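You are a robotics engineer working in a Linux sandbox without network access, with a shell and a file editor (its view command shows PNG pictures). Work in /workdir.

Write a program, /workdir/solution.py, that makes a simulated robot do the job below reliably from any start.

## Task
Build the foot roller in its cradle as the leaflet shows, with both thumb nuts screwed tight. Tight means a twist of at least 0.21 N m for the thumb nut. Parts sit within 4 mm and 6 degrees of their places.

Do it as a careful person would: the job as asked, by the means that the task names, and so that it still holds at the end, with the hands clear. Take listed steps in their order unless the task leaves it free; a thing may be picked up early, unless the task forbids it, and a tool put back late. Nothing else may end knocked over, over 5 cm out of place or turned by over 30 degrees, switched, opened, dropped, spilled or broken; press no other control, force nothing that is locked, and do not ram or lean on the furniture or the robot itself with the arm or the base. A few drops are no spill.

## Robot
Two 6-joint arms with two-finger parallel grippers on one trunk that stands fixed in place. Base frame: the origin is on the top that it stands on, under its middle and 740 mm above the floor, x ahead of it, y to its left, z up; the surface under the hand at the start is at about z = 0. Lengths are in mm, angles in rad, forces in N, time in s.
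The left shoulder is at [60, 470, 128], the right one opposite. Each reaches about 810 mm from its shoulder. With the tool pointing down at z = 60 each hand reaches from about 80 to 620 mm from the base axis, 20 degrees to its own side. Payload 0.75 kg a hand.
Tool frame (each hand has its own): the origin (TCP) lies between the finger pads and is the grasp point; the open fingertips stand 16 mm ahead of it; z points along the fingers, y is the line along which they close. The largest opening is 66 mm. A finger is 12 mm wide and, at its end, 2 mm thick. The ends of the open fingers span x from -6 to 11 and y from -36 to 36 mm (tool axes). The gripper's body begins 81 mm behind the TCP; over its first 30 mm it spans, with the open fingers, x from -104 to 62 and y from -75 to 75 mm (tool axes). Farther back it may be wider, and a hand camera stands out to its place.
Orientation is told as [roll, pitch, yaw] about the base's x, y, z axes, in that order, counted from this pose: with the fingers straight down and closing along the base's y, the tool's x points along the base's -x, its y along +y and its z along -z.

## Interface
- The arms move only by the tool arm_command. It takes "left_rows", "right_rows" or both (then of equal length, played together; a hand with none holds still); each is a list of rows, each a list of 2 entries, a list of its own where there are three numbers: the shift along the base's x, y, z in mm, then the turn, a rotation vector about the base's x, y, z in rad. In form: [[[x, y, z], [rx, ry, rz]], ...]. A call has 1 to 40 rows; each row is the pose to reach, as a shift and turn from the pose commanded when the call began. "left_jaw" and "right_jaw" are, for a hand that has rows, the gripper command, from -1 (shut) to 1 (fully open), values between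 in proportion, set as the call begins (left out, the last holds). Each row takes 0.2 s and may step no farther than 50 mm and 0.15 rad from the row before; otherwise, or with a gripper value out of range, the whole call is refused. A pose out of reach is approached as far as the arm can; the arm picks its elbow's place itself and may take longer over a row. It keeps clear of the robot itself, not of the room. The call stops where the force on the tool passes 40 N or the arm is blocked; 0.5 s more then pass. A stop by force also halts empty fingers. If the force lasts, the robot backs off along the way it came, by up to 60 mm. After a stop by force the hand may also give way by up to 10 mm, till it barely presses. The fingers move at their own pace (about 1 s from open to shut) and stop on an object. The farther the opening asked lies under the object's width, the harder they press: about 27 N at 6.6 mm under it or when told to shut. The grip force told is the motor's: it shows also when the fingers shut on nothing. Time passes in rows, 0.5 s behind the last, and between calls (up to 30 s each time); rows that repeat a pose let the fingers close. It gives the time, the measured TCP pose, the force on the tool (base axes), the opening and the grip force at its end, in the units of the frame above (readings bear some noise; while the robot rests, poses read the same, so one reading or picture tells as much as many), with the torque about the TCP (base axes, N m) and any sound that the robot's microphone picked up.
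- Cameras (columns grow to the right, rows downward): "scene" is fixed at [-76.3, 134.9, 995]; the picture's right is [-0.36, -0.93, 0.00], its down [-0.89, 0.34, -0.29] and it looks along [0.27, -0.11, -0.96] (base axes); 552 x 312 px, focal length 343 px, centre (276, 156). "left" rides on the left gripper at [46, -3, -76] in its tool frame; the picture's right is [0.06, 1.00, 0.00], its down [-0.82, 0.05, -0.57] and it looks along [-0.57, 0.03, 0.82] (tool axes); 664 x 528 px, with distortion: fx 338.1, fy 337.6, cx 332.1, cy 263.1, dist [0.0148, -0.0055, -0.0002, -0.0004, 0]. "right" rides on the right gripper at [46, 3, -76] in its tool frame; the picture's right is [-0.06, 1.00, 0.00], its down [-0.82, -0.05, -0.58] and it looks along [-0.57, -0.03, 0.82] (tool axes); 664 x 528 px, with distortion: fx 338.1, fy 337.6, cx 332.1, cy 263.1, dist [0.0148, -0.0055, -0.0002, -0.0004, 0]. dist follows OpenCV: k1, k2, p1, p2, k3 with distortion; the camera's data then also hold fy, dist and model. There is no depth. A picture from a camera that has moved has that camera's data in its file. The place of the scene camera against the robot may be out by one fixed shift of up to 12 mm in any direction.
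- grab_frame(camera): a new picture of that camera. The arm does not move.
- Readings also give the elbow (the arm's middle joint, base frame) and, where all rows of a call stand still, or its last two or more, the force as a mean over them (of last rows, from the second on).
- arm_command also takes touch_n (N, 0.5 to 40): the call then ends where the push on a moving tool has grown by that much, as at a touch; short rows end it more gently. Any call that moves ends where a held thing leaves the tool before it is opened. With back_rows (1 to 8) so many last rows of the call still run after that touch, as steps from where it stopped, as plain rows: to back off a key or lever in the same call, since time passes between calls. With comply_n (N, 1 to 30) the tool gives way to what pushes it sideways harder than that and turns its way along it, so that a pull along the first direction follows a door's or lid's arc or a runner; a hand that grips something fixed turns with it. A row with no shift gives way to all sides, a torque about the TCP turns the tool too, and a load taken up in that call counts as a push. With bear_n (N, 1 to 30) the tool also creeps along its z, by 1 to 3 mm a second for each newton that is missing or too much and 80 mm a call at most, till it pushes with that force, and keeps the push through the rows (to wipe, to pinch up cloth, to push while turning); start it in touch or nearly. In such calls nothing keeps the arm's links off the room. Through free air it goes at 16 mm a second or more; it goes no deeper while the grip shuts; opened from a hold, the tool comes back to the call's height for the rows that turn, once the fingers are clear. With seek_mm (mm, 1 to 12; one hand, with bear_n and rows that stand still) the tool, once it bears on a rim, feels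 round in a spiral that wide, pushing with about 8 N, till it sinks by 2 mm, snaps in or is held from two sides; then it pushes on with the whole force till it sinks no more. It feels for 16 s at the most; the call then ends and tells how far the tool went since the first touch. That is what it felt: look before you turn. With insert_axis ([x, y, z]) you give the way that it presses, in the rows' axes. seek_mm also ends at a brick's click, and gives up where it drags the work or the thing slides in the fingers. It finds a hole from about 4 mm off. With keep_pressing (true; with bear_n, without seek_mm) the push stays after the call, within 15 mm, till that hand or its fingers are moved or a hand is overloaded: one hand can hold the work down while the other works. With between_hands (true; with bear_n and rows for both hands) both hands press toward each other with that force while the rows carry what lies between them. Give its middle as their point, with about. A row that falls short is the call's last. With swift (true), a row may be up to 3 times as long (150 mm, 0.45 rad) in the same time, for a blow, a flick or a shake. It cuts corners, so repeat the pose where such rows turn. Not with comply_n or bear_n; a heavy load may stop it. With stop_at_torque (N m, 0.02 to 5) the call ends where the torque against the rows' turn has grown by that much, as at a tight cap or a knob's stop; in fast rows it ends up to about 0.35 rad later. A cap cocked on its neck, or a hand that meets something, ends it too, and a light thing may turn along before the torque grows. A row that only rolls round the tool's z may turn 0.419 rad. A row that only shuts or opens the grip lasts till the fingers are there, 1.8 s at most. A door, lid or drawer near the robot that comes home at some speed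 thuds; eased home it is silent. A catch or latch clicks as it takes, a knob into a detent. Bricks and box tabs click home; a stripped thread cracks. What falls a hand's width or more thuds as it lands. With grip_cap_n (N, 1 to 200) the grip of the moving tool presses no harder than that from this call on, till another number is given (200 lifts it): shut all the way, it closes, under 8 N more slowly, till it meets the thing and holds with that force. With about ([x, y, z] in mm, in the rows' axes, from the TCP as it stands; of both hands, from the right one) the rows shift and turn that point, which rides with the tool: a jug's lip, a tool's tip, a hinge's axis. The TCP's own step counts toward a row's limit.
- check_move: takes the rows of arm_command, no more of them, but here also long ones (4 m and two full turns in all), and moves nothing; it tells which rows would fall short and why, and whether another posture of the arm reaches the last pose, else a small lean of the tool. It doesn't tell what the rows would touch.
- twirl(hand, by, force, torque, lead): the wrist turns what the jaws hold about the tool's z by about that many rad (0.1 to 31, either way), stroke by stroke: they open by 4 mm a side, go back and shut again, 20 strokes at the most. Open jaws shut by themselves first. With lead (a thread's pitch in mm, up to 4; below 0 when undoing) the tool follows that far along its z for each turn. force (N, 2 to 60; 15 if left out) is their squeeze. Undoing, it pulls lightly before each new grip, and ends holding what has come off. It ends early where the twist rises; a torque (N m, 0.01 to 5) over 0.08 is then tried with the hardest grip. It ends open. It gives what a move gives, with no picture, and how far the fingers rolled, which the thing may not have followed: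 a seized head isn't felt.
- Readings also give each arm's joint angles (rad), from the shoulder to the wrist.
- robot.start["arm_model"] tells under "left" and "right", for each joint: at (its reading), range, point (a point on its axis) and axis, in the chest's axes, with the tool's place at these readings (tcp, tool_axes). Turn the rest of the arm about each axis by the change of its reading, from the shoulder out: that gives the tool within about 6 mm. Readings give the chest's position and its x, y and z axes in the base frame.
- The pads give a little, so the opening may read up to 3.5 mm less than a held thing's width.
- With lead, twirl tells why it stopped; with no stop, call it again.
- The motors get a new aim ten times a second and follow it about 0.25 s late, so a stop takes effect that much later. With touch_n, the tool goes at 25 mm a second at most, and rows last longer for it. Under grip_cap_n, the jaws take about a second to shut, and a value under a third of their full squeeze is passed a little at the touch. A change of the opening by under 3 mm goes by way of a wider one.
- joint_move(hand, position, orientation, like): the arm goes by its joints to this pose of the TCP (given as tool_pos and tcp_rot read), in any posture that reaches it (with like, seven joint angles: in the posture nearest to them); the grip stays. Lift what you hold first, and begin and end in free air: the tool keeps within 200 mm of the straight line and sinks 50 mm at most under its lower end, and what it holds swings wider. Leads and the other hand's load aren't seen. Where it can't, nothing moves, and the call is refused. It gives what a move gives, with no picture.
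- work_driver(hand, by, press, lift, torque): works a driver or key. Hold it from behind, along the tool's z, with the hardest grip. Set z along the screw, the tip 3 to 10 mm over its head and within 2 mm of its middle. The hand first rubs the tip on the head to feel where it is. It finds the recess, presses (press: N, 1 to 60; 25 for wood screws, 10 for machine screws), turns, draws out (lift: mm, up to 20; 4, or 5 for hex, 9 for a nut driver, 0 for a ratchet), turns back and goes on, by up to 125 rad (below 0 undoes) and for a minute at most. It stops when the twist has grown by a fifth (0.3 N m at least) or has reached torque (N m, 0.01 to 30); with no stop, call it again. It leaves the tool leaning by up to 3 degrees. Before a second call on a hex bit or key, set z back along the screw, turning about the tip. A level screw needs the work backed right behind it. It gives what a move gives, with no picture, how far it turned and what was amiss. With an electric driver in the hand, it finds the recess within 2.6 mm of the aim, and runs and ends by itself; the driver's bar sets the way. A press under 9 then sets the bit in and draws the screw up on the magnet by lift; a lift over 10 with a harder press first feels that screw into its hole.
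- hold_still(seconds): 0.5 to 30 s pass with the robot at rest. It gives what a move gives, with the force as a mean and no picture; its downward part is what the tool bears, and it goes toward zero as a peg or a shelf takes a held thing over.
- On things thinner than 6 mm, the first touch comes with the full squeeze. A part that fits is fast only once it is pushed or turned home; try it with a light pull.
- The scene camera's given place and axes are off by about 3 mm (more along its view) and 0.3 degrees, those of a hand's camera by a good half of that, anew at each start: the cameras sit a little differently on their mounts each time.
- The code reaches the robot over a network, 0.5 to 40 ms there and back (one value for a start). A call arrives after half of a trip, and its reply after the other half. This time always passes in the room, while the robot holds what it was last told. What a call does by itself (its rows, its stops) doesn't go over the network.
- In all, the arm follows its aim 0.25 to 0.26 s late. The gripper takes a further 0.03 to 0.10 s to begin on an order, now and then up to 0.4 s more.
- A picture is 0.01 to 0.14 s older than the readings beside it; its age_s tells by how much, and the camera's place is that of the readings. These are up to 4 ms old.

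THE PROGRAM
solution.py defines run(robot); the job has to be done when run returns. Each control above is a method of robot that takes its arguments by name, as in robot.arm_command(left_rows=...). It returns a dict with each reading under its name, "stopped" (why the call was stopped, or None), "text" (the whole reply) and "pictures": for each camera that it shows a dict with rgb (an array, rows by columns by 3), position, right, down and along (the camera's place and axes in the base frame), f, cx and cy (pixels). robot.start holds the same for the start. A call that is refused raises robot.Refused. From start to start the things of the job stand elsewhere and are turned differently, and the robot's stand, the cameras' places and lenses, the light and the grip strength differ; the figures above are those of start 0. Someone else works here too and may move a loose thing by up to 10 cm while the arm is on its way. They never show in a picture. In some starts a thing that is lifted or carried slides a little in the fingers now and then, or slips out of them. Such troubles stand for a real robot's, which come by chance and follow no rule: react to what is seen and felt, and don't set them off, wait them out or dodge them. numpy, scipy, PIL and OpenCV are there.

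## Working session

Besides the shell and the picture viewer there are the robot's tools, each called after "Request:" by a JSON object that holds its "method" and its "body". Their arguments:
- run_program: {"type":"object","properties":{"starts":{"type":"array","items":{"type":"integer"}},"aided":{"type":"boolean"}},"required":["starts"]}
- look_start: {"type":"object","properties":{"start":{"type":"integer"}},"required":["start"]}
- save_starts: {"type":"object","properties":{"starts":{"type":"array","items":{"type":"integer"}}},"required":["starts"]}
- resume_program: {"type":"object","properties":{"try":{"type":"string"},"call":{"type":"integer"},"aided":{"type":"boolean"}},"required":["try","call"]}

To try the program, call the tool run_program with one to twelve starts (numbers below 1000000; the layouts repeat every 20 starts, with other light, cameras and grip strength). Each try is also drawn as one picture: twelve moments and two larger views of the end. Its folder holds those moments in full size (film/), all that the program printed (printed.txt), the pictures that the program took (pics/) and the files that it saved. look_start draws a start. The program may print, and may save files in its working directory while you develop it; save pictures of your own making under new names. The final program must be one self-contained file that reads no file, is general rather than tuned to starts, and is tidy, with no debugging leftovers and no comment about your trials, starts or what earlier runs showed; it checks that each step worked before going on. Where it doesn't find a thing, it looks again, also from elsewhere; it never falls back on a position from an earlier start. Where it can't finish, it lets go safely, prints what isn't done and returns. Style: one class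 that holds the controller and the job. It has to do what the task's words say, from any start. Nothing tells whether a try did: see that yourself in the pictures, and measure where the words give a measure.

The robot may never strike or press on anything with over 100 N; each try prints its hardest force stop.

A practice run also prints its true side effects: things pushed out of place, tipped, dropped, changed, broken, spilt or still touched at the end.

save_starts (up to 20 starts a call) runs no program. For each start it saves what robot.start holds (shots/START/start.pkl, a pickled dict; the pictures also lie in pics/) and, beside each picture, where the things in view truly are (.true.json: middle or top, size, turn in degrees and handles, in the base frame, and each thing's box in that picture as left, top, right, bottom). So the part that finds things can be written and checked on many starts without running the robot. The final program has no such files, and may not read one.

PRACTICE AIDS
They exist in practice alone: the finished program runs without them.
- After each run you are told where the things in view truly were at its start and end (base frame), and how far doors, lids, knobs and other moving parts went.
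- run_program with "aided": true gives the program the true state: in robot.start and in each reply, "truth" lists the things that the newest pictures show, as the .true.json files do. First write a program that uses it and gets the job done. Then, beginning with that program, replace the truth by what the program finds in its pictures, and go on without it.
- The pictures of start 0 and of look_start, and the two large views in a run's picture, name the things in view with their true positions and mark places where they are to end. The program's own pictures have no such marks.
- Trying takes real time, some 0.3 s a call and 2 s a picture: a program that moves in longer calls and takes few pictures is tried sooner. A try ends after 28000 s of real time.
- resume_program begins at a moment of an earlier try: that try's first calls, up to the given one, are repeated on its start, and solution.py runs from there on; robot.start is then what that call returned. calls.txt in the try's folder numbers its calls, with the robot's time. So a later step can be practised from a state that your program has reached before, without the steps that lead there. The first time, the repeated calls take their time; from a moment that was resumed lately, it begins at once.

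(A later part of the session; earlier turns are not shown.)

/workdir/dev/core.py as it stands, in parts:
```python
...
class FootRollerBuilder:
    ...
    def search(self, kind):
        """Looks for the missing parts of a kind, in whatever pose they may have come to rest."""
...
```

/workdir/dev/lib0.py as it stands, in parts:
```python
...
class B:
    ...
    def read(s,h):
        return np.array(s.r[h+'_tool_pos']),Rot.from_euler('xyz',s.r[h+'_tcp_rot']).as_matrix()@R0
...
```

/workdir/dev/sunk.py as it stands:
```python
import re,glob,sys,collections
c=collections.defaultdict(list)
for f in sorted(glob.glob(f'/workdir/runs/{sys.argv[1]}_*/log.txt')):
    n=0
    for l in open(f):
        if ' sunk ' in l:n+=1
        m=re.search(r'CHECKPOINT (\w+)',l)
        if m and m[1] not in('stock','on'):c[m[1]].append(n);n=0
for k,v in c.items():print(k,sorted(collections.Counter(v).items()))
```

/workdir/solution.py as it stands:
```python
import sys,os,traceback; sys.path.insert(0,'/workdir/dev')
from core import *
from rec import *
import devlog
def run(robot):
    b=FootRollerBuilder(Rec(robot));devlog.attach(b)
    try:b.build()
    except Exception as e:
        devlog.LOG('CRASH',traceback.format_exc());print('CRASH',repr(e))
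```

Request:
{"method": "run_program", "body": {"starts": [56,63,64,66,67,68,69,70,71,72,75,76], "aided": true}}

```text
start 56: the program ran to its end; ended at 888 s after 587 calls; force stops 0; side effects: none; picture: runs/020_start56/film.png
truly, at the start (base frame, mm): upper cheek middle [395.0, -230.0, 7.0], turned 32.0 degrees; axle middle [395.0, 322.0, 69.0], turned -91.0 degrees; axle middle [394.0, 277.0, 69.0], turned -91.0 degrees; axle middle [393.0, 232.0, 69.0], turned -91.0 degrees; ribbed roller middle [308.0, 187.0, 25.0], turned -153.0 degrees; ribbed roller middle [251.0, 313.0, 25.0], turned 100.0 degrees; ribbed roller middle [440.0, 77.0, 25.0], turned -143.0 degrees; ribbed roller middle [529.0, 340.0, 25.0], turned -83.0 degrees; fluted bead middle [231.0, -260.0, 16.0], turned 5.0 degrees; fluted bead middle [251.0, -19.0, 16.0], turned -161.0 degrees; fluted bead middle [236.0, -390.0, 16.0], turned 178.0 degrees; thumb nut middle [446.0, -17.0, 11.0], turned 92.0 degrees; thumb nut middle [96.0, -125.0, 11.0], turned 68.0 degrees; roller frame middle [330.0, -20.0, 81.0], turned -90.0 degrees; axle holder middle [394.0, 277.0, 18.0], turned -91.0 degrees; roller leaflet middle [614.0, -55.0, 133.0], turned -87.0 degrees
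truly, at the end (base frame, mm): upper cheek middle [330.0, -19.0, 133.0], turned 90.0 degrees; axle middle [330.0, -19.0, 76.0], turned -101.0 degrees; axle middle [330.0, 26.0, 76.0], turned -146.0 degrees; ribbed roller middle [329.0, -65.0, 51.0], turned 176.0 degrees; ribbed roller middle [330.0, 26.0, 100.0], turned 43.0 degrees; ribbed roller middle [330.0, 26.0, 51.0], turned 164.0 degrees; ribbed roller middle [329.0, -65.0, 100.0], turned -152.0 degrees; fluted bead middle [329.0, -19.0, 75.0], turned 70.0 degrees; fluted bead middle [329.0, -18.0, 42.0], turned -113.0 degrees; thumb nut middle [330.0, 63.0, 150.0], turned 58.0 degrees; thumb nut middle [330.0, -103.0, 150.0], turned 54.0 degrees; axle holder middle [387.0, 282.0, 18.0], turned -91.0 degrees; roller frame middle [330.0, -20.0, 81.0], turned -90.0 degrees
The foot roller is built and both thumb nuts are tight.

start 63: the program ran to its end; ended at 834 s after 553 calls; force stops 0; side effects: none; picture: runs/020_start63/film.png
truly, at the start (base frame, mm): upper cheek middle [314.0, -298.0, 7.0], turned -87.0 degrees; axle middle [257.0, 224.0, 69.0], turned -108.0 degrees; axle middle [243.0, 181.0, 69.0], turned -108.0 degrees; axle middle [229.0, 138.0, 69.0], turned -108.0 degrees; ribbed roller middle [266.0, 23.0, 25.0], turned 90.0 degrees; ribbed roller middle [98.0, 106.0, 25.0], turned -99.0 degrees; ribbed roller middle [26.0, 249.0, 25.0], turned 84.0 degrees; ribbed roller middle [147.0, 234.0, 25.0], turned 55.0 degrees; fluted bead middle [287.0, -94.0, 16.0], turned 160.0 degrees; fluted bead middle [227.0, -372.0, 16.0], turned 150.0 degrees; fluted bead middle [234.0, -269.0, 16.0], turned 98.0 degrees; thumb nut middle [167.0, -303.0, 11.0], turned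 -23.0 degrees; thumb nut middle [226.0, -491.0, 11.0], turned -75.0 degrees; roller leaflet middle [463.0, -69.0, 133.0], turned -89.0 degrees; axle holder middle [243.0, 181.0, 18.0], turned -108.0 degrees; large dark block middle [197.0, 754.0, 10.0], turned -100.0 degrees
truly, at the end (base frame, mm): upper cheek middle [179.0, -69.0, 133.0], turned -90.0 degrees; axle middle [180.0, -69.0, 76.0], turned -77.0 degrees; axle middle [180.0, -24.0, 76.0], turned -137.0 degrees; ribbed roller middle [180.0, -115.0, 51.0], turned 135.0 degrees; ribbed roller middle [180.0, -23.0, 51.0], turned -103.0 degrees; ribbed roller middle [180.0, -116.0, 100.0], turned 99.0 degrees; ribbed roller middle [181.0, -24.0, 100.0], turned 32.0 degrees; fluted bead middle [179.0, -69.0, 75.0], turned -167.0 degrees; fluted bead middle [179.0, -69.0, 42.0], turned -157.0 degrees; fluted bead middle [179.0, -69.0, 108.0], turned 137.0 degrees; thumb nut middle [180.0, 13.0, 150.0], turned -8.0 degrees; thumb nut middle [180.0, -153.0, 150.0], turned 174.0 degrees; axle holder middle [236.0, 189.0, 18.0], turned -108.0 degrees; roller leaflet middle [463.0, -69.0, 133.0], turned -89.0 degrees; roller frame middle [180.0, -70.0, 81.0], turned -90.0 degrees
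The foot roller is built and both thumb nuts are tight.

start 64: the program ran to its end; ended at 825 s after 562 calls; force stops 0; side effects: none; picture: runs/020_start64/film.png
truly, at the start (base frame, mm): upper cheek middle [381.0, -119.0, 7.0], turned -78.0 degrees; axle middle [386.0, 376.0, 69.0], turned -122.0 degrees; axle middle [362.0, 338.0, 69.0], turned -122.0 degrees; axle middle [338.0, 300.0, 69.0], turned -122.0 degrees; ribbed roller middle [235.0, 419.0, 25.0], turned -30.0 degrees; ribbed roller middle [90.0, 265.0, 25.0], turned 173.0 degrees; ribbed roller middle [191.0, 186.0, 25.0], turned -171.0 degrees; ribbed roller middle [513.0, 395.0, 25.0], turned -74.0 degrees; fluted bead middle [201.0, 6.0, 16.0], turned -19.0 degrees; fluted bead middle [288.0, -208.0, 16.0], turned -118.0 degrees; fluted bead middle [254.0, -139.0, 16.0], turned 162.0 degrees; thumb nut middle [121.0, 130.0, 11.0], turned 9.0 degrees; thumb nut middle [286.0, -360.0, 11.0], turned -106.0 degrees; roller frame middle [280.0, 30.0, 81.0], turned -90.0 degrees; roller leaflet middle [541.0, -50.0, 133.0], turned -90.0 degrees; axle holder middle [362.0, 338.0, 18.0], turned -122.0 degrees
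truly, at the end (base frame, mm): upper cheek middle [281.0, 29.0, 133.0], turned -90.0 degrees; axle middle [280.0, 30.0, 76.0], turned 101.0 degrees; axle middle [281.0, 76.0, 76.0], turned 178.0 degrees; ribbed roller middle [281.0, 75.0, 100.0], turned -96.0 degrees; ribbed roller middle [280.0, -16.0, 100.0], turned 162.0 degrees; ribbed roller middle [279.0, -16.0, 51.0], turned 164.0 degrees; ribbed roller middle [280.0, 75.0, 51.0], turned -151.0 degrees; fluted bead middle [280.0, 30.0, 42.0], turned 44.0 degrees; fluted bead middle [280.0, 29.0, 75.0], turned -75.0 degrees; fluted bead middle [280.0, 29.0, 108.0], turned 134.0 degrees; thumb nut middle [280.0, 113.0, 150.0], turned -21.0 degrees; thumb nut middle [280.0, -53.0, 150.0], turned -61.0 degrees; axle holder middle [352.0, 344.0, 18.0], turned -121.0 degrees; roller frame middle [280.0, 30.0, 81.0], turned -90.0 degrees
The foot roller is built and both thumb nuts are tight.

start 66: the program ran to its end; ended at 821 s after 556 calls; force stops 0; side effects: none; picture: runs/020_start66/film.png
truly, at the start (base frame, mm): upper cheek middle [437.0, -431.0, 7.0], turned 31.0 degrees; axle middle [404.0, 297.0, 69.0], turned -80.0 degrees; axle middle [413.0, 252.0, 69.0], turned -80.0 degrees; axle middle [421.0, 208.0, 69.0], turned -80.0 degrees; ribbed roller middle [174.0, 101.0, 25.0], turned 146.0 degrees; ribbed roller middle [409.0, 127.0, 25.0], turned -162.0 degrees; ribbed roller middle [526.0, 343.0, 25.0], turned -106.0 degrees; ribbed roller middle [249.0, 281.0, 25.0], turned 26.0 degrees; fluted bead middle [443.0, -7.0, 16.0], turned -25.0 degrees; fluted bead middle [207.0, -401.0, 16.0], turned 133.0 degrees; fluted bead middle [433.0, -224.0, 16.0], turned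 35.0 degrees; thumb nut middle [58.0, -110.0, 11.0], turned -136.0 degrees; thumb nut middle [314.0, -283.0, 11.0], turned -10.0 degrees; roller frame middle [330.0, -20.0, 81.0], turned -90.0 degrees; axle holder middle [413.0, 253.0, 18.0], turned -80.0 degrees; roller leaflet middle [603.0, -117.0, 133.0], turned -96.0 degrees
truly, at the end (base frame, mm): upper cheek middle [330.0, -19.0, 133.0], turned 90.0 degrees; axle middle [330.0, -19.0, 76.0], turned -124.0 degrees; axle middle [330.0, 27.0, 76.0], turned -134.0 degrees; ribbed roller middle [329.0, -65.0, 51.0], turned 161.0 degrees; ribbed roller middle [331.0, 26.0, 100.0], turned 151.0 degrees; ribbed roller middle [330.0, 27.0, 51.0], turned -16.0 degrees; fluted bead middle [330.0, -19.0, 75.0], turned -162.0 degrees; fluted bead middle [330.0, -19.0, 42.0], turned 90.0 degrees; thumb nut middle [330.0, 63.0, 150.0], turned 88.0 degrees; thumb nut middle [330.0, -103.0, 150.0], turned 23.0 degrees; axle holder middle [405.0, 254.0, 18.0], turned -78.0 degrees; roller leaflet middle [603.0, -117.0, 133.0], turned -96.0 degrees; roller frame middle [330.0, -20.0, 81.0], turned -90.0 degrees
The foot roller is built and both thumb nuts are tight.

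start 67: the program ran to its end; ended at 836 s after 583 calls; force stops 0; side effects: none; picture: runs/020_start67/film.png
truly, at the start (base frame, mm): upper cheek middle [393.0, -199.0, 7.0], turned -109.0 degrees; axle middle [371.0, 323.0, 69.0], turned -113.0 degrees; axle middle [353.0, 281.0, 69.0], turned -113.0 degrees; axle middle [336.0, 240.0, 69.0], turned -113.0 degrees; ribbed roller middle [175.0, 109.0, 25.0], turned -89.0 degrees; ribbed roller middle [463.0, 320.0, 25.0], turned 133.0 degrees; ribbed roller middle [230.0, 299.0, 25.0], turned 120.0 degrees; ribbed roller middle [398.0, 70.0, 25.0], turned -129.0 degrees; fluted bead middle [292.0, -166.0, 16.0], turned -89.0 degrees; fluted bead middle [187.0, -235.0, 16.0], turned 63.0 degrees; fluted bead middle [262.0, -369.0, 16.0], turned 79.0 degrees; thumb nut middle [174.0, -356.0, 11.0], turned 81.0 degrees; thumb nut middle [187.0, -134.0, 11.0], turned 51.0 degrees; roller frame middle [280.0, 30.0, 81.0], turned -90.0 degrees; axle holder middle [353.0, 281.0, 18.0], turned -113.0 degrees; roller leaflet middle [566.0, 16.0, 133.0], turned -88.0 degrees
truly, at the end (base frame, mm): upper cheek middle [280.0, 31.0, 133.0], turned -90.0 degrees; axle middle [280.0, 76.0, 76.0], turned -179.0 degrees; axle middle [280.0, 31.0, 76.0], turned -101.0 degrees; ribbed roller middle [280.0, -15.0, 100.0], turned -76.0 degrees; ribbed roller middle [281.0, 76.0, 100.0], turned 55.0 degrees; ribbed roller middle [280.0, -16.0, 51.0], turned 76.0 degrees; ribbed roller middle [281.0, 76.0, 51.0], turned -170.0 degrees; fluted bead middle [281.0, 31.0, 42.0], turned -52.0 degrees; fluted bead middle [281.0, 31.0, 75.0], turned 121.0 degrees; thumb nut middle [280.0, 113.0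, 150.0], turned 85.0 degrees; thumb nut middle [280.0, -53.0, 150.0], turned 32.0 degrees; axle holder middle [343.0, 287.0, 18.0], turned -114.0 degrees; roller frame middle [280.0, 30.0, 81.0], turned -90.0 degrees
The foot roller is built and both thumb nuts are tight.

start 68: the program ran to its end; ended at 991 s after 672 calls; force stops 0; side effects: none; picture: runs/020_start68/film.png
truly, at the start (base frame, mm): upper cheek middle [382.0, -230.0, 7.0], turned 90.0 degrees; axle middle [387.0, 352.0, 69.0], turned -94.0 degrees; axle middle [384.0, 307.0, 69.0], turned -94.0 degrees; axle middle [381.0, 262.0, 69.0], turned -94.0 degrees; ribbed roller middle [375.0, 116.0, 25.0], turned 174.0 degrees; ribbed roller middle [256.0, 221.0, 25.0], turned -54.0 degrees; ribbed roller middle [263.0, 396.0, 25.0], turned 166.0 degrees; ribbed roller middle [102.0, 91.0, 25.0], turned -87.0 degrees; fluted bead middle [389.0, -26.0, 16.0], turned -9.0 degrees; fluted bead middle [217.0, -192.0, 16.0], turned 65.0 degrees; fluted bead middle [272.0, -324.0, 16.0], turned -108.0 degrees; thumb nut middle [499.0, -306.0, 11.0], turned -106.0 degrees; roller frame middle [280.0, 30.0, 81.0], turned -90.0 degrees; axle holder middle [384.0, 307.0, 18.0], turned -94.0 degrees; roller leaflet middle [567.0, 52.0, 133.0], turned -87.0 degrees
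truly, at the end (base frame, mm): upper cheek middle [281.0, 31.0, 133.0], turned 90.0 degrees; axle middle [280.0, 77.0, 76.0], turned -169.0 degrees; axle middle [280.0, 31.0, 76.0], turned -101.0 degrees; ribbed roller middle [281.0, 77.0, 100.0], turned 114.0 degrees; ribbed roller middle [281.0, -15.0, 100.0], turned 127.0 degrees; ribbed roller middle [281.0, 77.0, 51.0], turned -56.0 degrees; ribbed roller middle [281.0, -15.0, 51.0], turned -88.0 degrees; fluted bead middle [281.0, 31.0, 42.0], turned -68.0 degrees; fluted bead middle [281.0, 31.0, 75.0], turned 98.0 degrees; fluted bead middle [280.0, 31.0, 108.0], turned -75.0 degrees; thumb nut middle [280.0, -53.0, 150.0], turned -64.0 degrees; thumb nut middle [280.0, 113.0, 150.0], turned 175.0 degrees; axle holder middle [377.0, 310.0, 18.0], turned -95.0 degrees; roller frame middle [280.0, 30.0, 81.0], turned -90.0 degrees
The foot roller is built and both thumb nuts are tight.

start 69: the program ran to its end; ended at 791 s after 537 calls; force stops 0; side effects: none; picture: runs/020_start69/film.png
truly, at the start (base frame, mm): upper cheek middle [393.0, -276.0, 7.0], turned -89.0 degrees; axle middle [378.0, 306.0, 69.0], turned -100.0 degrees; axle middle [370.0, 262.0, 69.0], turned -100.0 degrees; axle middle [362.0, 218.0, 69.0], turned -100.0 degrees; ribbed roller middle [142.0, 109.0, 25.0], turned 179.0 degrees; ribbed roller middle [257.0, 213.0, 25.0], turned -30.0 degrees; ribbed roller middle [391.0, 121.0, 25.0], turned 141.0 degrees; ribbed roller middle [195.0, 309.0, 25.0], turned -121.0 degrees; fluted bead middle [136.0, 25.0, 16.0], turned 81.0 degrees; fluted bead middle [213.0, -246.0, 16.0], turned -83.0 degrees; fluted bead middle [389.0, -61.0, 16.0],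 turned -113.0 degrees; thumb nut middle [14.0, -231.0, 11.0], turned -39.0 degrees; thumb nut middle [200.0, -188.0, 11.0], turned -68.0 degrees; roller frame middle [280.0, 30.0, 81.0], turned -90.0 degrees; roller leaflet middle [569.0, 30.0, 133.0], turned -90.0 degrees; axle holder middle [370.0, 262.0, 18.0], turned -100.0 degrees
truly, at the end (base frame, mm): upper cheek middle [281.0, 31.0, 133.0], turned -90.0 degrees; axle middle [281.0, 77.0, 76.0], turned -168.0 degrees; axle middle [280.0, 31.0, 76.0], turned -101.0 degrees; ribbed roller middle [281.0, 77.0, 51.0], turned 166.0 degrees; ribbed roller middle [281.0, 76.0, 100.0], turned -75.0 degrees; ribbed roller middle [279.0, -16.0, 51.0], turned 96.0 degrees; ribbed roller middle [280.0, -15.0, 100.0], turned -168.0 degrees; fluted bead middle [280.0, 31.0, 42.0], turned 72.0 degrees; fluted bead middle [281.0, 31.0, 75.0], turned -62.0 degrees; thumb nut middle [280.0, -53.0, 150.0], turned -69.0 degrees; thumb nut middle [280.0, 113.0, 150.0], turned -116.0 degrees; axle holder middle [363.0, 267.0, 18.0], turned -101.0 degrees; roller frame middle [280.0, 30.0, 81.0], turned -90.0 degrees
The foot roller is built and both thumb nuts are tight.

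start 70: the program ran to its end; ended at 916 s after 611 calls; force stops 0; side effects: none; picture: runs/020_start70/film.png
truly, at the start (base frame, mm): upper cheek middle [472.0, -303.0, 7.0], turned 1.0 degrees; axle middle [358.0, 263.0, 69.0], turned -63.0 degrees; axle middle [379.0, 223.0, 69.0], turned -63.0 degrees; axle middle [399.0, 183.0, 69.0], turned -63.0 degrees; ribbed roller middle [313.0, 378.0, 25.0], turned -147.0 degrees; ribbed roller middle [208.0, 129.0, 25.0], turned -24.0 degrees; ribbed roller middle [483.0, 407.0, 25.0], turned -142.0 degrees; ribbed roller middle [409.0, 52.0, 25.0], turned 15.0 degrees; fluted bead middle [343.0, -219.0, 16.0], turned 105.0 degrees; fluted bead middle [252.0, -393.0, 16.0], turned 95.0 degrees; fluted bead middle [470.0, -2.0, 16.0], turned -179.0 degrees; thumb nut middle [232.0, -241.0, 11.0], turned 157.0 degrees; thumb nut middle [158.0, -28.0, 11.0], turned 143.0 degrees; axle holder middle [379.0, 223.0, 18.0], turned -63.0 degrees; roller frame middle [330.0, -20.0, 81.0], turned -90.0 degrees; roller leaflet middle [621.0, -15.0, 133.0], turned -90.0 degrees
truly, at the end (base frame, mm): upper cheek middle [330.0, -19.0, 133.0], turned 90.0 degrees; axle middle [330.0, -19.0, 76.0], turned -101.0 degrees; axle middle [330.0, 27.0, 76.0], turned -104.0 degrees; ribbed roller middle [331.0, 27.0, 51.0], turned 145.0 degrees; ribbed roller middle [330.0, -65.0, 51.0], turned -15.0 degrees; ribbed roller middle [331.0, 27.0, 100.0], turned -98.0 degrees; fluted bead middle [329.0, -20.0, 42.0], turned 165.0 degrees; thumb nut middle [330.0, 63.0, 150.0], turned 144.0 degrees; thumb nut middle [330.0, -103.0, 150.0], turned 133.0 degrees; axle holder middle [371.0, 229.0, 18.0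], turned -62.0 degrees; roller frame middle [330.0, -20.0, 81.0], turned -90.0 degrees
The foot roller is built and both thumb nuts are tight.

start 71: the program ran to its end; ended at 857 s after 562 calls; force stops 0; side effects: none; picture: runs/020_start71/film.png
truly, at the start (base frame, mm): upper cheek middle [390.0, -286.0, 7.0], turned -65.0 degrees; axle middle [416.0, 323.0, 69.0], turned -97.0 degrees; axle middle [410.0, 279.0, 69.0], turned -97.0 degrees; axle middle [405.0, 234.0, 69.0], turned -97.0 degrees; ribbed roller middle [353.0, -59.0, 25.0], turned 2.0 degrees; ribbed roller middle [423.0, 104.0, 25.0], turned 114.0 degrees; ribbed roller middle [356.0, 147.0, 25.0], turned -110.0 degrees; fluted bead middle [403.0, 42.0, 16.0], turned 5.0 degrees; fluted bead middle [76.0, -203.0, 16.0], turned -33.0 degrees; fluted bead middle [245.0, -304.0, 16.0], turned -65.0 degrees; thumb nut middle [206.0, 139.0, 11.0], turned 170.0 degrees; thumb nut middle [269.0, -198.0, 11.0], turned 53.0 degrees; roller frame middle [280.0, 30.0, 81.0], turned -90.0 degrees; roller leaflet middle [572.0, 42.0, 133.0], turned -89.0 degrees; axle holder middle [410.0, 279.0, 18.0], turned -97.0 degrees
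truly, at the end (base frame, mm): upper cheek middle [281.0, 29.0, 133.0], turned -90.0 degrees; axle middle [280.0, 76.0, 76.0], turned -168.0 degrees; axle middle [280.0, 30.0, 76.0], turned -100.0 degrees; ribbed roller middle [280.0, -15.0, 51.0], turned -15.0 degrees; ribbed roller middle [280.0, -16.0, 100.0], turned 34.0 degrees; ribbed roller middle [279.0, 77.0, 51.0], turned 77.0 degrees; ribbed roller middle [280.0, 76.0, 100.0], turned 173.0 degrees; fluted bead middle [280.0, 31.0, 42.0], turned -32.0 degrees; fluted bead middle [280.0, 31.0, 75.0], turned -55.0 degrees; fluted bead middle [280.0, 30.0, 108.0], turned -20.0 degrees; thumb nut middle [280.0, 113.0, 150.0], turned 76.0 degrees; thumb nut middle [280.0, -53.0, 150.0], turned 23.0 degrees; axle holder middle [403.0, 281.0, 18.0], turned -97.0 degrees; roller frame middle [280.0, 30.0, 81.0], turned -90.0 degrees
The foot roller is built and both thumb nuts are tight.

start 72: the program ran to its end; ended at 958 s after 694 calls; force stops 0; side effects: none; picture: runs/020_start72/film.png
truly, at the start (base frame, mm): upper cheek middle [328.0, -381.0, 7.0], turned 170.0 degrees; axle middle [311.0, 197.0, 69.0], turned -86.0 degrees; axle middle [314.0, 152.0, 69.0], turned -86.0 degrees; axle middle [317.0, 107.0, 69.0], turned -86.0 degrees; ribbed roller middle [105.0, -33.0, 25.0], turned 17.0 degrees; ribbed roller middle [122.0, 115.0, 25.0], turned 101.0 degrees; ribbed roller middle [263.0, 354.0, 25.0], turned 178.0 degrees; ribbed roller middle [169.0, 225.0, 25.0], turned -63.0 degrees; fluted bead middle [324.0, -155.0, 16.0], turned -141.0 degrees; fluted bead middle [71.0, -213.0, 16.0], turned 30.0 degrees; fluted bead middle [380.0, -67.0, 16.0], turned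 73.0 degrees; thumb nut middle [252.0, -290.0, 11.0], turned 136.0 degrees; thumb nut middle [402.0, -256.0, 11.0], turned 7.0 degrees; axle holder middle [314.0, 152.0, 18.0], turned -86.0 degrees; roller leaflet middle [521.0, -7.0, 133.0], turned -89.0 degrees; roller frame middle [230.0, -20.0, 81.0], turned -90.0 degrees
truly, at the end (base frame, mm): upper cheek middle [231.0, -20.0, 133.0], turned -90.0 degrees; axle middle [230.0, -66.0, 76.0], turned -124.0 degrees; axle middle [231.0, 26.0, 76.0], turned -125.0 degrees; axle middle [230.0, -20.0, 76.0], turned -101.0 degrees; ribbed roller middle [231.0, -67.0, 51.0], turned 27.0 degrees; ribbed roller middle [231.0, 25.0, 51.0], turned 95.0 degrees; ribbed roller middle [231.0, 25.0, 100.0], turned 129.0 degrees; ribbed roller middle [231.0, -66.0, 100.0], turned -78.0 degrees; fluted bead middle [231.0, -20.0, 75.0], turned -100.0 degrees; fluted bead middle [231.0, -21.0, 42.0], turned 30.0 degrees; fluted bead middle [231.0, -20.0, 108.0], turned 98.0 degrees; thumb nut middle [230.0, -103.0, 150.0], turned 176.0 degrees; thumb nut middle [230.0, 63.0, 150.0], turned -98.0 degrees; axle holder middle [309.0, 157.0, 18.0], turned -86.0 degrees
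The foot roller is built and both thumb nuts are tight.

start 75: the program ran to its end; ended at 861 s after 588 calls; force stops 0; side effects: none; picture: runs/020_start75/film.png
truly, at the start (base frame, mm): upper cheek middle [507.0, -453.0, 7.0], turned 175.0 degrees; axle middle [461.0, 212.0, 69.0], turned -104.0 degrees; axle middle [451.0, 169.0, 69.0], turned -104.0 degrees; axle middle [440.0, 125.0, 69.0], turned -104.0 degrees; ribbed roller middle [320.0, 185.0, 25.0], turned 152.0 degrees; ribbed roller middle [389.0, 311.0, 25.0], turned -80.0 degrees; ribbed roller middle [466.0, 347.0, 25.0], turned -18.0 degrees; ribbed roller middle [268.0, 316.0, 25.0], turned -63.0 degrees; fluted bead middle [121.0, -166.0, 16.0], turned -75.0 degrees; fluted bead middle [228.0, -243.0, 16.0], turned 10.0 degrees; fluted bead middle [338.0, -412.0, 16.0], turned -179.0 degrees; thumb nut middle [394.0, 4.0, 11.0], turned -51.0 degrees; thumb nut middle [161.0, -11.0, 11.0], turned -162.0 degrees; roller frame middle [330.0, -20.0, 81.0], turned -90.0 degrees; axle holder middle [451.0, 169.0, 18.0], turned -104.0 degrees; roller leaflet middle [533.0, -144.0, 133.0], turned -91.0 degrees
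truly, at the end (base frame, mm): upper cheek middle [330.0, -19.0, 133.0], turned -90.0 degrees; axle middle [330.0, -19.0, 76.0], turned -124.0 degrees; axle middle [331.0, 26.0, 76.0], turned -124.0 degrees; ribbed roller middle [329.0, -65.0, 100.0], turned 113.0 degrees; ribbed roller middle [331.0, 26.0, 51.0], turned -143.0 degrees; ribbed roller middle [331.0, 26.0, 100.0], turned -88.0 degrees; ribbed roller middle [329.0, -66.0, 51.0], turned -110.0 degrees; fluted bead middle [331.0, -19.0, 42.0], turned -68.0 degrees; fluted bead middle [331.0, -19.0, 108.0], turned 41.0 degrees; fluted bead middle [331.0, -19.0, 75.0], turned -104.0 degrees; thumb nut middle [330.0, 63.0, 150.0], turned 23.0 degrees; thumb nut middle [330.0, -103.0, 150.0], turned -172.0 degrees; axle holder middle [444.0, 173.0, 18.0], turned -103.0 degrees; roller leaflet middle [533.0, -144.0, 133.0], turned -91.0 degrees; roller frame middle [330.0, -20.0, 81.0], turned -90.0 degrees
The foot roller is built and both thumb nuts are tight.

start 76: the program ran to its end; ended at 951 s after 640 calls; force stops 0; side effects: none; picture: runs/020_start76/film.png
truly, at the start (base frame, mm): upper cheek middle [395.0, -230.0, 7.0], turned 32.0 degrees; axle middle [395.0, 322.0, 69.0], turned -91.0 degrees; axle middle [394.0, 277.0, 69.0], turned -91.0 degrees; ribbed roller middle [308.0, 187.0, 25.0], turned -153.0 degrees; ribbed roller middle [251.0, 313.0, 25.0], turned 99.0 degrees; ribbed roller middle [440.0, 77.0, 25.0], turned -143.0 degrees; ribbed roller middle [529.0, 340.0, 25.0], turned -83.0 degrees; fluted bead middle [231.0, -260.0, 16.0], turned 5.0 degrees; fluted bead middle [251.0, -19.0, 16.0], turned -161.0 degrees; fluted bead middle [235.0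, -390.0, 16.0], turned 178.0 degrees; thumb nut middle [446.0, -17.0, 11.0], turned 92.0 degrees; thumb nut middle [96.0, -125.0, 11.0], turned 68.0 degrees; roller frame middle [330.0, -20.0, 81.0], turned -90.0 degrees; roller leaflet middle [614.0, -55.0, 133.0], turned -87.0 degrees; axle holder middle [394.0, 277.0, 18.0], turned -91.0 degrees
truly, at the end (base frame, mm): upper cheek middle [330.0, -19.0, 133.0], turned 90.0 degrees; axle middle [330.0, -20.0, 76.0], turned -113.0 degrees; axle middle [330.0, 26.0, 76.0], turned -146.0 degrees; ribbed roller middle [329.0, -66.0, 100.0], turned 173.0 degrees; ribbed roller middle [330.0, -65.0, 51.0], turned 56.0 degrees; ribbed roller middle [330.0, 27.0, 51.0], turned 169.0 degrees; ribbed roller middle [330.0, 27.0, 100.0], turned -85.0 degrees; fluted bead middle [330.0, -20.0, 75.0], turned 40.0 degrees; fluted bead middle [329.0, -20.0, 42.0], turned -110.0 degrees; thumb nut middle [330.0, 63.0, 150.0], turned 59.0 degrees; thumb nut middle [330.0, -103.0, 150.0], turned 57.0 degrees; axle holder middle [385.0, 280.0, 18.0], turned -90.0 degrees; roller frame middle [330.0, -20.0, 81.0], turned -90.0 degrees
The foot roller is built and both thumb nuts are tight.
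```

```bash
cd /workdir/dev; cp final020.py ../solution.py; python sunk.py 020; cd ../runs; python - <<'E'
import glob,re
for f in sorted(glob.glob('020_*/log.txt')):
    t=open(f).read();t=t[t.index('CHECKPOINT cheek'):]
    o=[]
    for l in t.split('\n'):
        if ' sunk ' in l:
            g=re.findall(r'\[([^\[\]]*)\]',l);o.append('%s(%s,p%s)'%(g[2].split()[2],g[-1].split(',')[0][:3],l.split('] ')[3].split()[1][:-3]))
        if 'on stud' in l:o.append('|')
        if 'tighten' in l:
            g=re.findall(r'\[([^\[\]]*)\]',l);o.append('T'+','.join(g[1].split()[-3:]))
    print(f[9:11],' '.join(o))
E
grep -H 'SETBACK\|tight way\|BOXED\|REFUSED' 020_*/log.txt | cut -c10-200; grep -H STOPPED 020_*/log.txt | grep -v torque | cut -c10-250
```

```text
axle [(1, 36)]
roller [(2, 42), (3, 3), (4, 3)]
bead [(2, 32), (3, 3), (6, 1)]
cheek [(2, 9), (3, 2), (6, 1)]
nut [(2, 21), (3, 1), (4, 1), (10, 1)]
56 -1.3(149,p14) -2.82(146,p5) | T0.31,0.32,0.37 1.(148,p19) -3.01(146,p8) | T0.32,0.32,0.31
63 -4.99(147,p12) -2.48(148,p5) | T0.28,0.33,0.33 0.25(149,p18) -3.07(146,p6) | T0.31,0.31,0.34
64 -1.52(149,p14) -3.29(146,p8) | T0.3,0.32,0.32 -2.02(147,p14) -2.28(146,p6) | T0.3,0.33,0.35
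66 -0.21(149,p16) -2.58(146,p6) | T0.3,0.32,0.36 -0.57(148,p16) -2.92(146,p8) | T0.31,0.3,0.33
67 -1.1(149,p14) -2.7(146,p6) | T0.3,0.33,0.33 -1.31(148,p14) -2.61(146,p5) | T0.32,0.31,0.36
68 -1.71(147,p15) -0.54(147,p15) 0.34(146,p14) -2.32(146,p14) | T0.28,0.32,0.35 -4.79(147,p11) -4.92(146,p6) | T0.28,0.34,0.34
69 -0.89(148,p15) -2.9(146,p9) | T0.31,0.3,0.38 -1.86(147,p14) -2.92(146,p5) | T0.29,0.33,0.35
70 -1.25(149,p14) -2.48(146,p6) | T0.33,0.3,0.34 -0.45(148,p16) -2.43(146,p6) | T0.29,0.33,0.41
71 -1.02(149,p15) -0.88(147,p14) -1.53(146,p7) | T0.33,0.28,0.33 -6.66(144,p11) -3.07(145,p5) | T0.3,0.32,0.32
72 -3.41(146,p15) -1.04(146,p15) -0.32(146,p15) -0.8(146,p13) -0.64(146,p13) -0.47(146,p14) -0.33(146,p14) -0.85(148,p15) -0.8(148,p14) -2.29(146,p6) | T0.28,0.31,0.36 -1.25(148,p17) -2.71(146,p9) | T0.32,0.29,0.35
75 -1.23(148,p14) -2.56(146,p6) | T0.31,0.3,0.39 -0.46(149,p16) -1.43(147,p7) | T0.31,0.29,0.34
76 -4.42(146,p11) -2.07(146,p6) | T0.3,0.29,0.37 0.4(149,p14) -2.85(146,p9) | T0.3,0.33,0.34
56/log.txt:[146 218] SETBACK RuntimeError('the roller is not where it was')
56/log.txt:[276 394] SETBACK RuntimeError('stopped in row 9 (right hand): the held thing left the tool; the commanded pose is now the measured one')
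68/log.txt:[149 229] SETBACK RuntimeError('stopped in row 9 (left hand): the held thing left the tool; the commanded pose is now the measured one')
68/log.txt:[227 343] SETBACK RuntimeError('stopped in row 9 (left hand): the held thing left the tool; the commanded pose is now the measured one')
70/log.txt:[140 220] SETBACK RuntimeError('the roller does not go down to its place')
70/log.txt:[494 707] SETBACK RuntimeError('the nut is not where it was')
71/log.txt:[183 266] SETBACK RuntimeError('stopped in row 9 (right hand): the held thing left the tool; the commanded pose is now the measured one')
72/log.txt:[206 289] SETBACK RuntimeError('the roller does not go down to its place')
72/log.txt:[457 570] SETBACK RuntimeError('the nut does not go in')
75/log.txt:[46 77] BOXED nut [390.56   5.14]
75/log.txt:[133 212] SETBACK RuntimeError('the roller is not where it was')
75/log.txt:[339 484] tight way 17.20 True
76/log.txt:[121 187] SETBACK RuntimeError('the roller is not where it was')
76/log.txt:[239 337] SETBACK RuntimeError('the roller is not in the fingers')
56/log.txt:[276 394] STOPPED ['stopped in row 9 (right hand): the held thing left the tool; the commanded pose is now the measured one'] [ 266.37 -192.3   204.68]
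68/log.txt:[149 229] STOPPED ['stopped in row 9 (left hand): the held thing left the tool; the commanded pose is now the measured one'] [310.85 307.18 222.3 ]
68/log.txt:[227 343] STOPPED ['stopped in row 9 (left hand): the held thing left the tool; the commanded pose is now the measured one'] [273.15 156.74 222.49]
71/log.txt:[183 266] STOPPED ['stopped in row 9 (right hand): the held thing left the tool; the commanded pose is now the measured one'] [352.5  -61.92  90.37]
```

```bash
cd /workdir/runs; for s in 63 68 71 72 76; do echo == $s; awk '/CHECKPOINT cheek/{p=1} p' 020_start$s/log.txt | grep ' sunk \|on stud' | cut -c1-150; done; echo; grep -B12 -A14 'does not go down' 020_start70/log.txt | cut -c1-220; echo; grep -B12 -A3 'does not go down' 020_start72/log.txt | cut -c1-220
```

```text
== 63
[362 494] sunk [0. 5.] [ 2.16  5.15 -4.99] 0.04 12.84 ([173.0, -151.0, 159.0], 19.0, 5, [147.0, 171.0])
[366 497] sunk [0. 0.] [-0.98 -0.31 -2.48] 0.03 5.02 ([179.0, -155.0, 160.0], 17.0, 5, [148.0, 172.0])
[366 497] CHECKPOINT on stud
[465 673] sunk [0. 5.] [-0.73  4.75  0.25] 0.01 18.32 ([175.0, 13.0, 159.0], 21.0, 0, [149.0, 170.0])
[475 681] sunk [0. 0.] [-2.4  -0.28 -3.07] 0.02 6.15 ([180.0, 13.0, 157.0], 11.0, 0, [146.0, 167.0])
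[475 681] CHECKPOINT on stud
== 68
[439 620] sunk [0. 5.] [ 1.62  6.15 -1.71] 0.02 15.37 ([277.0, -51.0, 159.0], -44.0, 4, [147.0, 171.0])
[446 625] sunk [0. 0.] [-0.32 -0.66 -0.54] 0.02 15.62 ([283.0, -53.0, 159.0], -44.0, 5, [147.0, 171.0])
[457 633] sunk [0.25 0.25] [ 2.62 -0.27  0.34] 0.02 14.00 ([283.0, -50.0, 159.0], -44.0, 7, [146.0, 172.0])
[465 639] sunk [0.25 0.25] [ 1.86  1.43 -2.32] 0.03 14.25 ([281.0, -53.0, 157.0], -44.0, 0, [146.0, 167.0])
[465 639] CHECKPOINT on stud
[585 836] sunk [-0. -5.] [-0.25 -5.44 -4.79] 0.03 11.95 ([287.0, 113.0, 159.0], -166.0, 4, [147.0, 171.0])
[590 840] sunk [0. 0.] [-0.27  1.32 -4.92] 0.03 6.13 ([280.0, 113.0, 156.0], -166.0, 0, [146.0, 167.0])
[590 840] CHECKPOINT on stud
== 71
[364 507] sunk [0. 5.] [-0.09  5.83 -1.02] 0.02 15.65 ([274.0, -55.0, 159.0], 99.0, 1, [149.0, 170.0])
[370 511] sunk [0. 0.] [-1.84 -0.97 -0.88] 0.02 14.88 ([281.0, -57.0, 159.0], 102.0, 4, [147.0, 171.0])
[374 515] sunk [0. 0.] [ 1.06  0.43 -1.53] 0.02 7.71 ([280.0, -54.0, 157.0], 102.0, 5, [146.0, 169.0])
[374 515] CHECKPOINT on stud
[486 708] sunk [-0. -5.] [-0.39 -7.49 -6.66] 0.03 11.72 ([288.0, 114.0, 158.0], -105.0, 10, [144.0, 172.0])
[492 712] sunk [0. 0.] [ 0.02  0.36 -3.07] 0.02 5.13 ([280.0, 114.0, 159.0], -105.0, 10, [145.0, 173.0])
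[492 712] CHECKPOINT on stud
== 72
[405 529] sunk [0. 5.] [-0.85  2.26 -3.41] 0.03 15.13 ([230.0, -103.0, 156.0], -179.0, 0, [146.0, 167.0])
[417 538] sunk [0. 0.] [-0.88  1.61 -1.04] 0.03 15.14 ([231.0, -103.0, 156.0], -179.0, 0, [146.0, 167.0])
[422 543] sunk [0. 0.] [ 0.05  0.73 -0.32] 0.02 15.07 ([231.0, -103.0, 157.0], 179.0, 0, [146.0, 167.0])
[432 550] sunk [ 0.   -0.25] [-0.3   1.45 -0.8 ] 0.02 13.86 ([231.0, -103.0, 156.0], 179.0, 0, [146.0, 167.0])
[438 555] sunk [ 0.  -0.5] [-0.48  0.43 -0.64] 0.03 13.89 ([232.0, -103.0, 157.0], 180.0, 1, [146.0, 167.0])
[448 563] sunk [ 0.25 -0.5 ] [-0.47  1.58 -0.47] 0.02 14.76 ([231.0, -103.0, 156.0], -180.0, 0, [146.0, 167.0])
[457 570] sunk [ 0.25 -0.5 ] [-0.36  0.35 -0.33] 0.03 14.57 ([232.0, -103.0, 157.0], -180.0, 0, [146.0, 167.0])
[482 598] sunk [0. 5.] [-0.4   6.08 -0.85] 0.02 15.21 ([225.0, -102.0, 159.0], -167.0, 3, [148.0, 170.0])
[489 604] sunk [0. 0.] [ 0.58 -1.41 -0.8 ] 0.00 14.08 ([233.0, -102.0, 159.0], -166.0, 3, [148.0, 171.0])
[498 611] sunk [0. 0.] [-1.52 -0.03 -2.29] 0.03 6.09 ([231.0, -103.0, 157.0], -166.0, 1, [146.0, 167.0])
[498 611] CHECKPOINT on stud
[600 793] sunk [-0. -5.] [-0.13 -6.02 -1.25] 0.02 17.70 ([237.0, 63.0, 159.0], -84.0, 2, [148.0, 170.0])
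[609 800] sunk [0. 0.] [ 1.15  0.54 -2.71] 0.03 9.88 ([231.0, 63.0, 157.0], -78.0, 1, [146.0, 167.0])
[609 800] CHECKPOINT on stud
== 76
[437 596] sunk [0. 5.] [-0.06  2.26 -4.42] 0.02 11.01 ([329.0, -103.0, 156.0], 78.0, 0, [146.0, 167.0])
[449 605] sunk [0. 0.] [-0.26  1.61 -2.07] 0.02 6.66 ([331.0, -103.0, 156.0], 77.0, 0, [146.0, 167.0])
[449 605] CHECKPOINT on stud
[555 795] sunk [-0. -5.] [-0.4 -5.7  0.4] 0.01 14.26 ([336.0, 62.0, 159.0], 78.0, 1, [149.0, 170.0])
[561 800] sunk [0. 0.] [-0.04  0.63 -2.85] 0.02 9.60 ([330.0, 63.0, 157.0], 78.0, 0, [146.0, 167.0])
[561 800] CHECKPOINT on stud

[113 183] CHECKPOINT axle
[113 183] PLAN roller right tilt 0.00 lean 0.32 -0.31 False [212.18 128.25] False
[116 194] close roller 110 1.00 [ 0.1  -0.19  0.11] [212.28 128.06  -0.24] ([208.0, 129.0, 25.0], -24.0, 0, [0.0, 49.0])
[118 195] close roller 110 1.00 [ 0.38  0.02 -0.09] [212.66 128.08  -0.33] ([208.0, 129.0, 25.0], -24.0, 0, [0.0, 49.0])
[120 197] steer 2 [0.88 0.19] turn 0.0 z 8.00
[123 200] grip [ 0.07  0.61 -0.49] 35.20 33.10
[126 205] held [93, 94, 91, 38, 40, 29, 38, 37, 93, 91, 77] 0.94 [-0.04  0.01  0.3   1.63  7.18 -0.54] [334.24 -37.24 153.29] ([331.0, -37.0, 178.0], -13.0, 1, [153.0, 202.0])
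[126 205] sight 93 0.89 [ 0.35 -0.18  0.18] [0.11 1.85 2.52]
[128 208] steer 0 [0.16 0.45] turn 0.0 z 4.90
[129 208] sunk [0. 0.] [-0.42  0.89 -5.94] 0.03 5.40 ([331.0, -66.0, 156.0], -12.0, 1, [131.0, 181.0])
[137 215] steer 7 [-0.29  0.07] turn 0.0 z 5.70
[138 216] sunk [0. 0.] [ 1.55 -1.81 -6.17] 0.01 5.31 ([334.0, -64.0, 143.0], -13.0, 0, [118.0, 168.0])
[140 220] SETBACK RuntimeError('the roller does not go down to its place')
[143 225] held [98, 98, 98, 31, 31, 26, 28, 51, 98, 98, 98] 0.99 [ 0.05 -0.05  0.    0.66 -0.04 -0.22] [212.99 127.37  44.8 ] ([208.0, 127.0, 70.0], -24.0, 0, [45.0, 94.0])
[146 228] steer 2 [-0.12 -0.76] turn -0.0 z 5.70
[150 232] PLAN roller right tilt 0.00 lean 0.32 -0.31 False [212.66 128.08] False
[152 236] close roller 110 1.00 [ 0.4   0.63 -0.05] [213.06 128.71  -0.38] ([209.0, 129.0, 25.0], -24.0, 0, [0.0, 49.0])
[154 238] close roller 110 1.00 [0.31 0.21 0.  ] [213.37 128.91  -0.38] ([209.0, 129.0, 25.0], -24.0, 0, [0.0, 49.0])
[156 239] steer 2 [-0.29  0.5 ] turn -0.0 z 7.70
[158 242] grip [ 0.57  2.08 -1.83] 34.80 32.80
[161 246] held [94, 92, 92, 42, 42, 31, 38, 35, 92, 94, 74] 0.93 [-0.6   0.01  0.35 -0.33  5.46  0.11] [334.03 -35.29 153.44] ([331.0, -35.0, 178.0], -14.0, 1, [153.0, 203.0])
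[161 246] sight 82 0.85 [-0.63  0.12  0.18] [ 0.06 -1.48 -1.86]
[163 249] steer 0 [0.66 0.11] turn 0.0 z 4.10
[164 250] sunk [0. 0.] [-0.53  1.26 -7.44] 0.03 3.89 ([330.0, -66.0, 155.0], -14.0, 1, [130.0, 180.0])
[167 253] steer 2 [-0.18  0.39] turn 0.0 z 4.70
[168 253] sunk [0. 0.] [-0.61 -0.22 -5.24] 0.02 6.07 ([331.0, -66.0, 144.0], -14.0, 1, [119.0, 169.0])
[171 258] down 12 [ 1.42 -1.05 14.53] 14.99 ([331.0, -64.0, 65.0], -14.0, 0, [40.0, 90.0])

[178 259] CHECKPOINT roller
[178 259] PLAN roller left tilt 0.00 lean 0.24 -0.24 False [167.44 228.12] False
[180 263] close roller 110 1.00 [ 0.85  2.29 -0.48] [168.29 230.42  -0.45] ([169.0, 225.0, 25.0], -63.0, 0, [0.0, 49.0])
[182 264] close roller 110 1.00 [-0.02 -0.5  -0.54] [168.27 229.91  -0.99] ([169.0, 225.0, 25.0], -63.0, 0, [0.0, 49.0])
[184 266] steer 2 [-0.19 -0.41] turn 0.0 z 5.10
[186 268] grip [-0.51  0.41 -1.77] 35.90 32.70
[189 274] held [97, 97, 97, 31, 38, 36, 32, 60, 97, 97, 36] 0.98 [ 0.59  0.36  0.06 -0.66  3.41  0.14] [232.12 -85.72 156.61] ([230.0, -87.0, 181.0], -85.0, 5, [155.0, 207.0])
[189 274] sight 94 0.78 [ 0.38 -0.68  0.17] [ 0.61  0.41 -1.25]
[193 278] steer 1 [ 1.09 -0.45] turn -0.0 z 5.40
[194 279] sunk [0. 0.] [-1.25  0.24 -7.17] 0.02 5.32 ([230.0, -69.0, 156.0], -79.0, 1, [131.0, 180.0])
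[202 285] steer 7 [-0.28  0.39] turn -0.0 z 4.00
[203 286] sunk [0. 0.] [-1.2  -0.67 -6.73] 0.01 5.63 ([231.0, -69.0, 139.0], -75.0, 2, [114.0, 164.0])
[206 289] SETBACK RuntimeError('the roller does not go down to its place')
[209 294] held [48, 100, 100, 100, 30, 35, 29, 23, 100, 100, 100] 1.00 [ 0.8   0.01  4.29  0.54 27.71 -0.14] [167.37 233.4   38.01] ([168.0, 229.0, 64.0], -53.0, 2, [39.0, 89.0])
[212 297] steer 2 [ 0.04 -0.78] turn 0.0 z 4.70
[215 301] PLAN roller left tilt 0.00 lean 0.24 -0.24 False [168.27 229.91] False
```

```bash
cd /workdir/dev; cat tc.py; python tc.py 020_start70 136-141 | cut -c1-220; python tc.py 020_start70 168-172 | cut -c1-220; python tc.py 020_start72 202-207 | cut -c1-220; grep -h ' down ' ../runs/0{17,20}_*/log.txt | grep -v SETB | python -c "
import sys,re,numpy as np
o=[]
for l in sys.stdin:
    m=re.search(r'down (\d+) \[(.*?)\] (\S+)',l);o.append((int(m[1]),float(m[2].split()[2])-int(m[1]),float(m[3])))
o=np.array(o);print(len(o),np.percentile(o[:,1],[0,5,50,90,95,99,100]),np.percentile(o[:,2],[0,5,50,90,95,99,100]));print(o[o[:,1]>2])"
```

```text
import sys,numpy as np
from rec import load
np.set_printoptions(suppress=True,precision=2,linewidth=220,legacy='1.25')
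run=sys.argv[1];log=load(run)
for rng in sys.argv[2:]:
  a,b=map(int,rng.split('-'))
  for i in range(a,b+1):
    n,k,r=log[i]
    h=k.get('hand') or ('left' if 'left_rows' in k else 'right' if 'right_rows' in k else None)
    if h is None:print(i,n,k);continue
    extra=[l[:230] for l in r['text'].split('\n') if l.split(':')[0] not in r and l.strip() and 'truth' not in l[:10]]
    print(i,n[:5],h,len(k.get(h+'_rows',[])),np.ravel(k[h+'_rows'][-1]) if h+'_rows' in k else '',r[h+'_tool_pos'],np.array(r[h+'_joint angles'])[[0,1,3,4,5,6]],(r['stopped'] or '')[:100],extra[:2])
136 arm_c right 1 [ 0.31  0.51  0.18  0.   -0.   -0.  ] [331.8, -68.3, 172.0] [ 0.9   0.28  1.41  0.2   1.23 -0.69]  []
137 arm_c right 1 [ 0.67 -0.21 -0.06 -0.   -0.    0.  ] [332.9, -68.6, 172.1] [ 0.9   0.28  1.41  0.2   1.23 -0.69]  []
138 arm_c right 1 [  1.43   1.79 -22.6   -0.04   0.03   0.  ] [334.8, -66.5, 160.2] [ 0.9   0.31  1.41  0.2   1.22 -0.69]  []
139 arm_c right 13 [ -4.5   -2.53 -86.01   0.01  -0.     0.01] [332.3, -69.1, 80.5] [ 0.9   0.37  1.6   0.23  0.97 -0.75]  []
140 arm_c right 1 [-0.27 -0.34 -4.27 -0.01  0.01  0.  ] [332.2, -68.5, 80.8] [ 0.9   0.36  1.6   0.24  0.96 -0.76]  []
141 arm_c right 9 [  2.25  -0.32 132.61   0.03  -0.03  -0.02] [331.8, -68.2, 186.9] [ 0.9   0.28  1.36  0.2   1.29 -0.67]  []
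168 arm_c right 1 [  1.33   1.68 -21.81  -0.04   0.03  -0.  ] [332.2, -67.0, 159.7] [ 0.9   0.3   1.42  0.19  1.21 -0.68]  []
169 arm_c right 12 [ -1.61  -1.34 -83.15   0.02  -0.01   0.01] [331.1, -66.1, 80.3] [ 0.9   0.37  1.6   0.23  0.96 -0.75]  []
170 arm_c right 1 [-0.16 -0.2  -2.57 -0.    0.    0.  ] [331.3, -65.8, 80.4] [ 0.9   0.36  1.6   0.23  0.95 -0.75]  []
171 arm_c right 1 [-0.17 -0.22 -2.68 -0.    0.   -0.  ] [331.6, -65.9, 80.4] [ 0.9   0.36  1.6   0.23  0.95 -0.75]  []
172 arm_c right 3 [ 0.    0.   11.99  0.    0.    0.  ] [328.4, -69.0, 80.1] [ 0.9   0.36  1.6   0.23  0.98 -0.75]  []
202 arm_c left 1 [-0.11 -0.54  0.16 -0.    0.    0.  ] [229.6, -68.0, 172.8] [ 1.24  0.61  0.87  0.09  1.43 -0.27]  []
203 arm_c left 1 [  0.77  -2.23 -24.07   0.04   0.01   0.  ] [230.2, -69.3, 162.0] [ 1.23  0.62  0.88  0.09  1.42 -0.27]  []
204 arm_c left 6 [ -0.02   2.57 -33.32  -0.03  -0.01   0.  ] [229.5, -67.3, 123.2] [ 1.23  0.6   1.05  0.09  1.26 -0.28]  []
205 arm_c left 1 [  0.03  -0.08 -10.63   0.02   0.01   0.  ] [229.4, -66.9, 123.0] [ 1.23  0.6   1.06  0.09  1.25 -0.28]  []
206 arm_c left 1 [-0.01  0.02 -4.2   0.01  0.    0.  ] [229.4, -66.9, 123.0] [ 1.23  0.59  1.07  0.09  1.25 -0.29]  []
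207 arm_c left 6 [ 0.68  0.83 81.2  -0.02 -0.01  0.  ] [228.1, -65.3, 191.5] [ 1.24  0.6   0.83  0.09  1.48 -0.27]  []
262 [-4.32   -1.596   0.035   0.919   1.117   2.6158  3.44  ] [-8.82   -5.259  -1.975   7.927  12.2495 14.746  15.84  ]
[[ 0.    2.75 14.4 ]
 [ 0.    2.97 15.84]
 [ 0.    2.28 15.28]
 [30.    3.44 13.27]
 [12.    2.53 14.99]]
```

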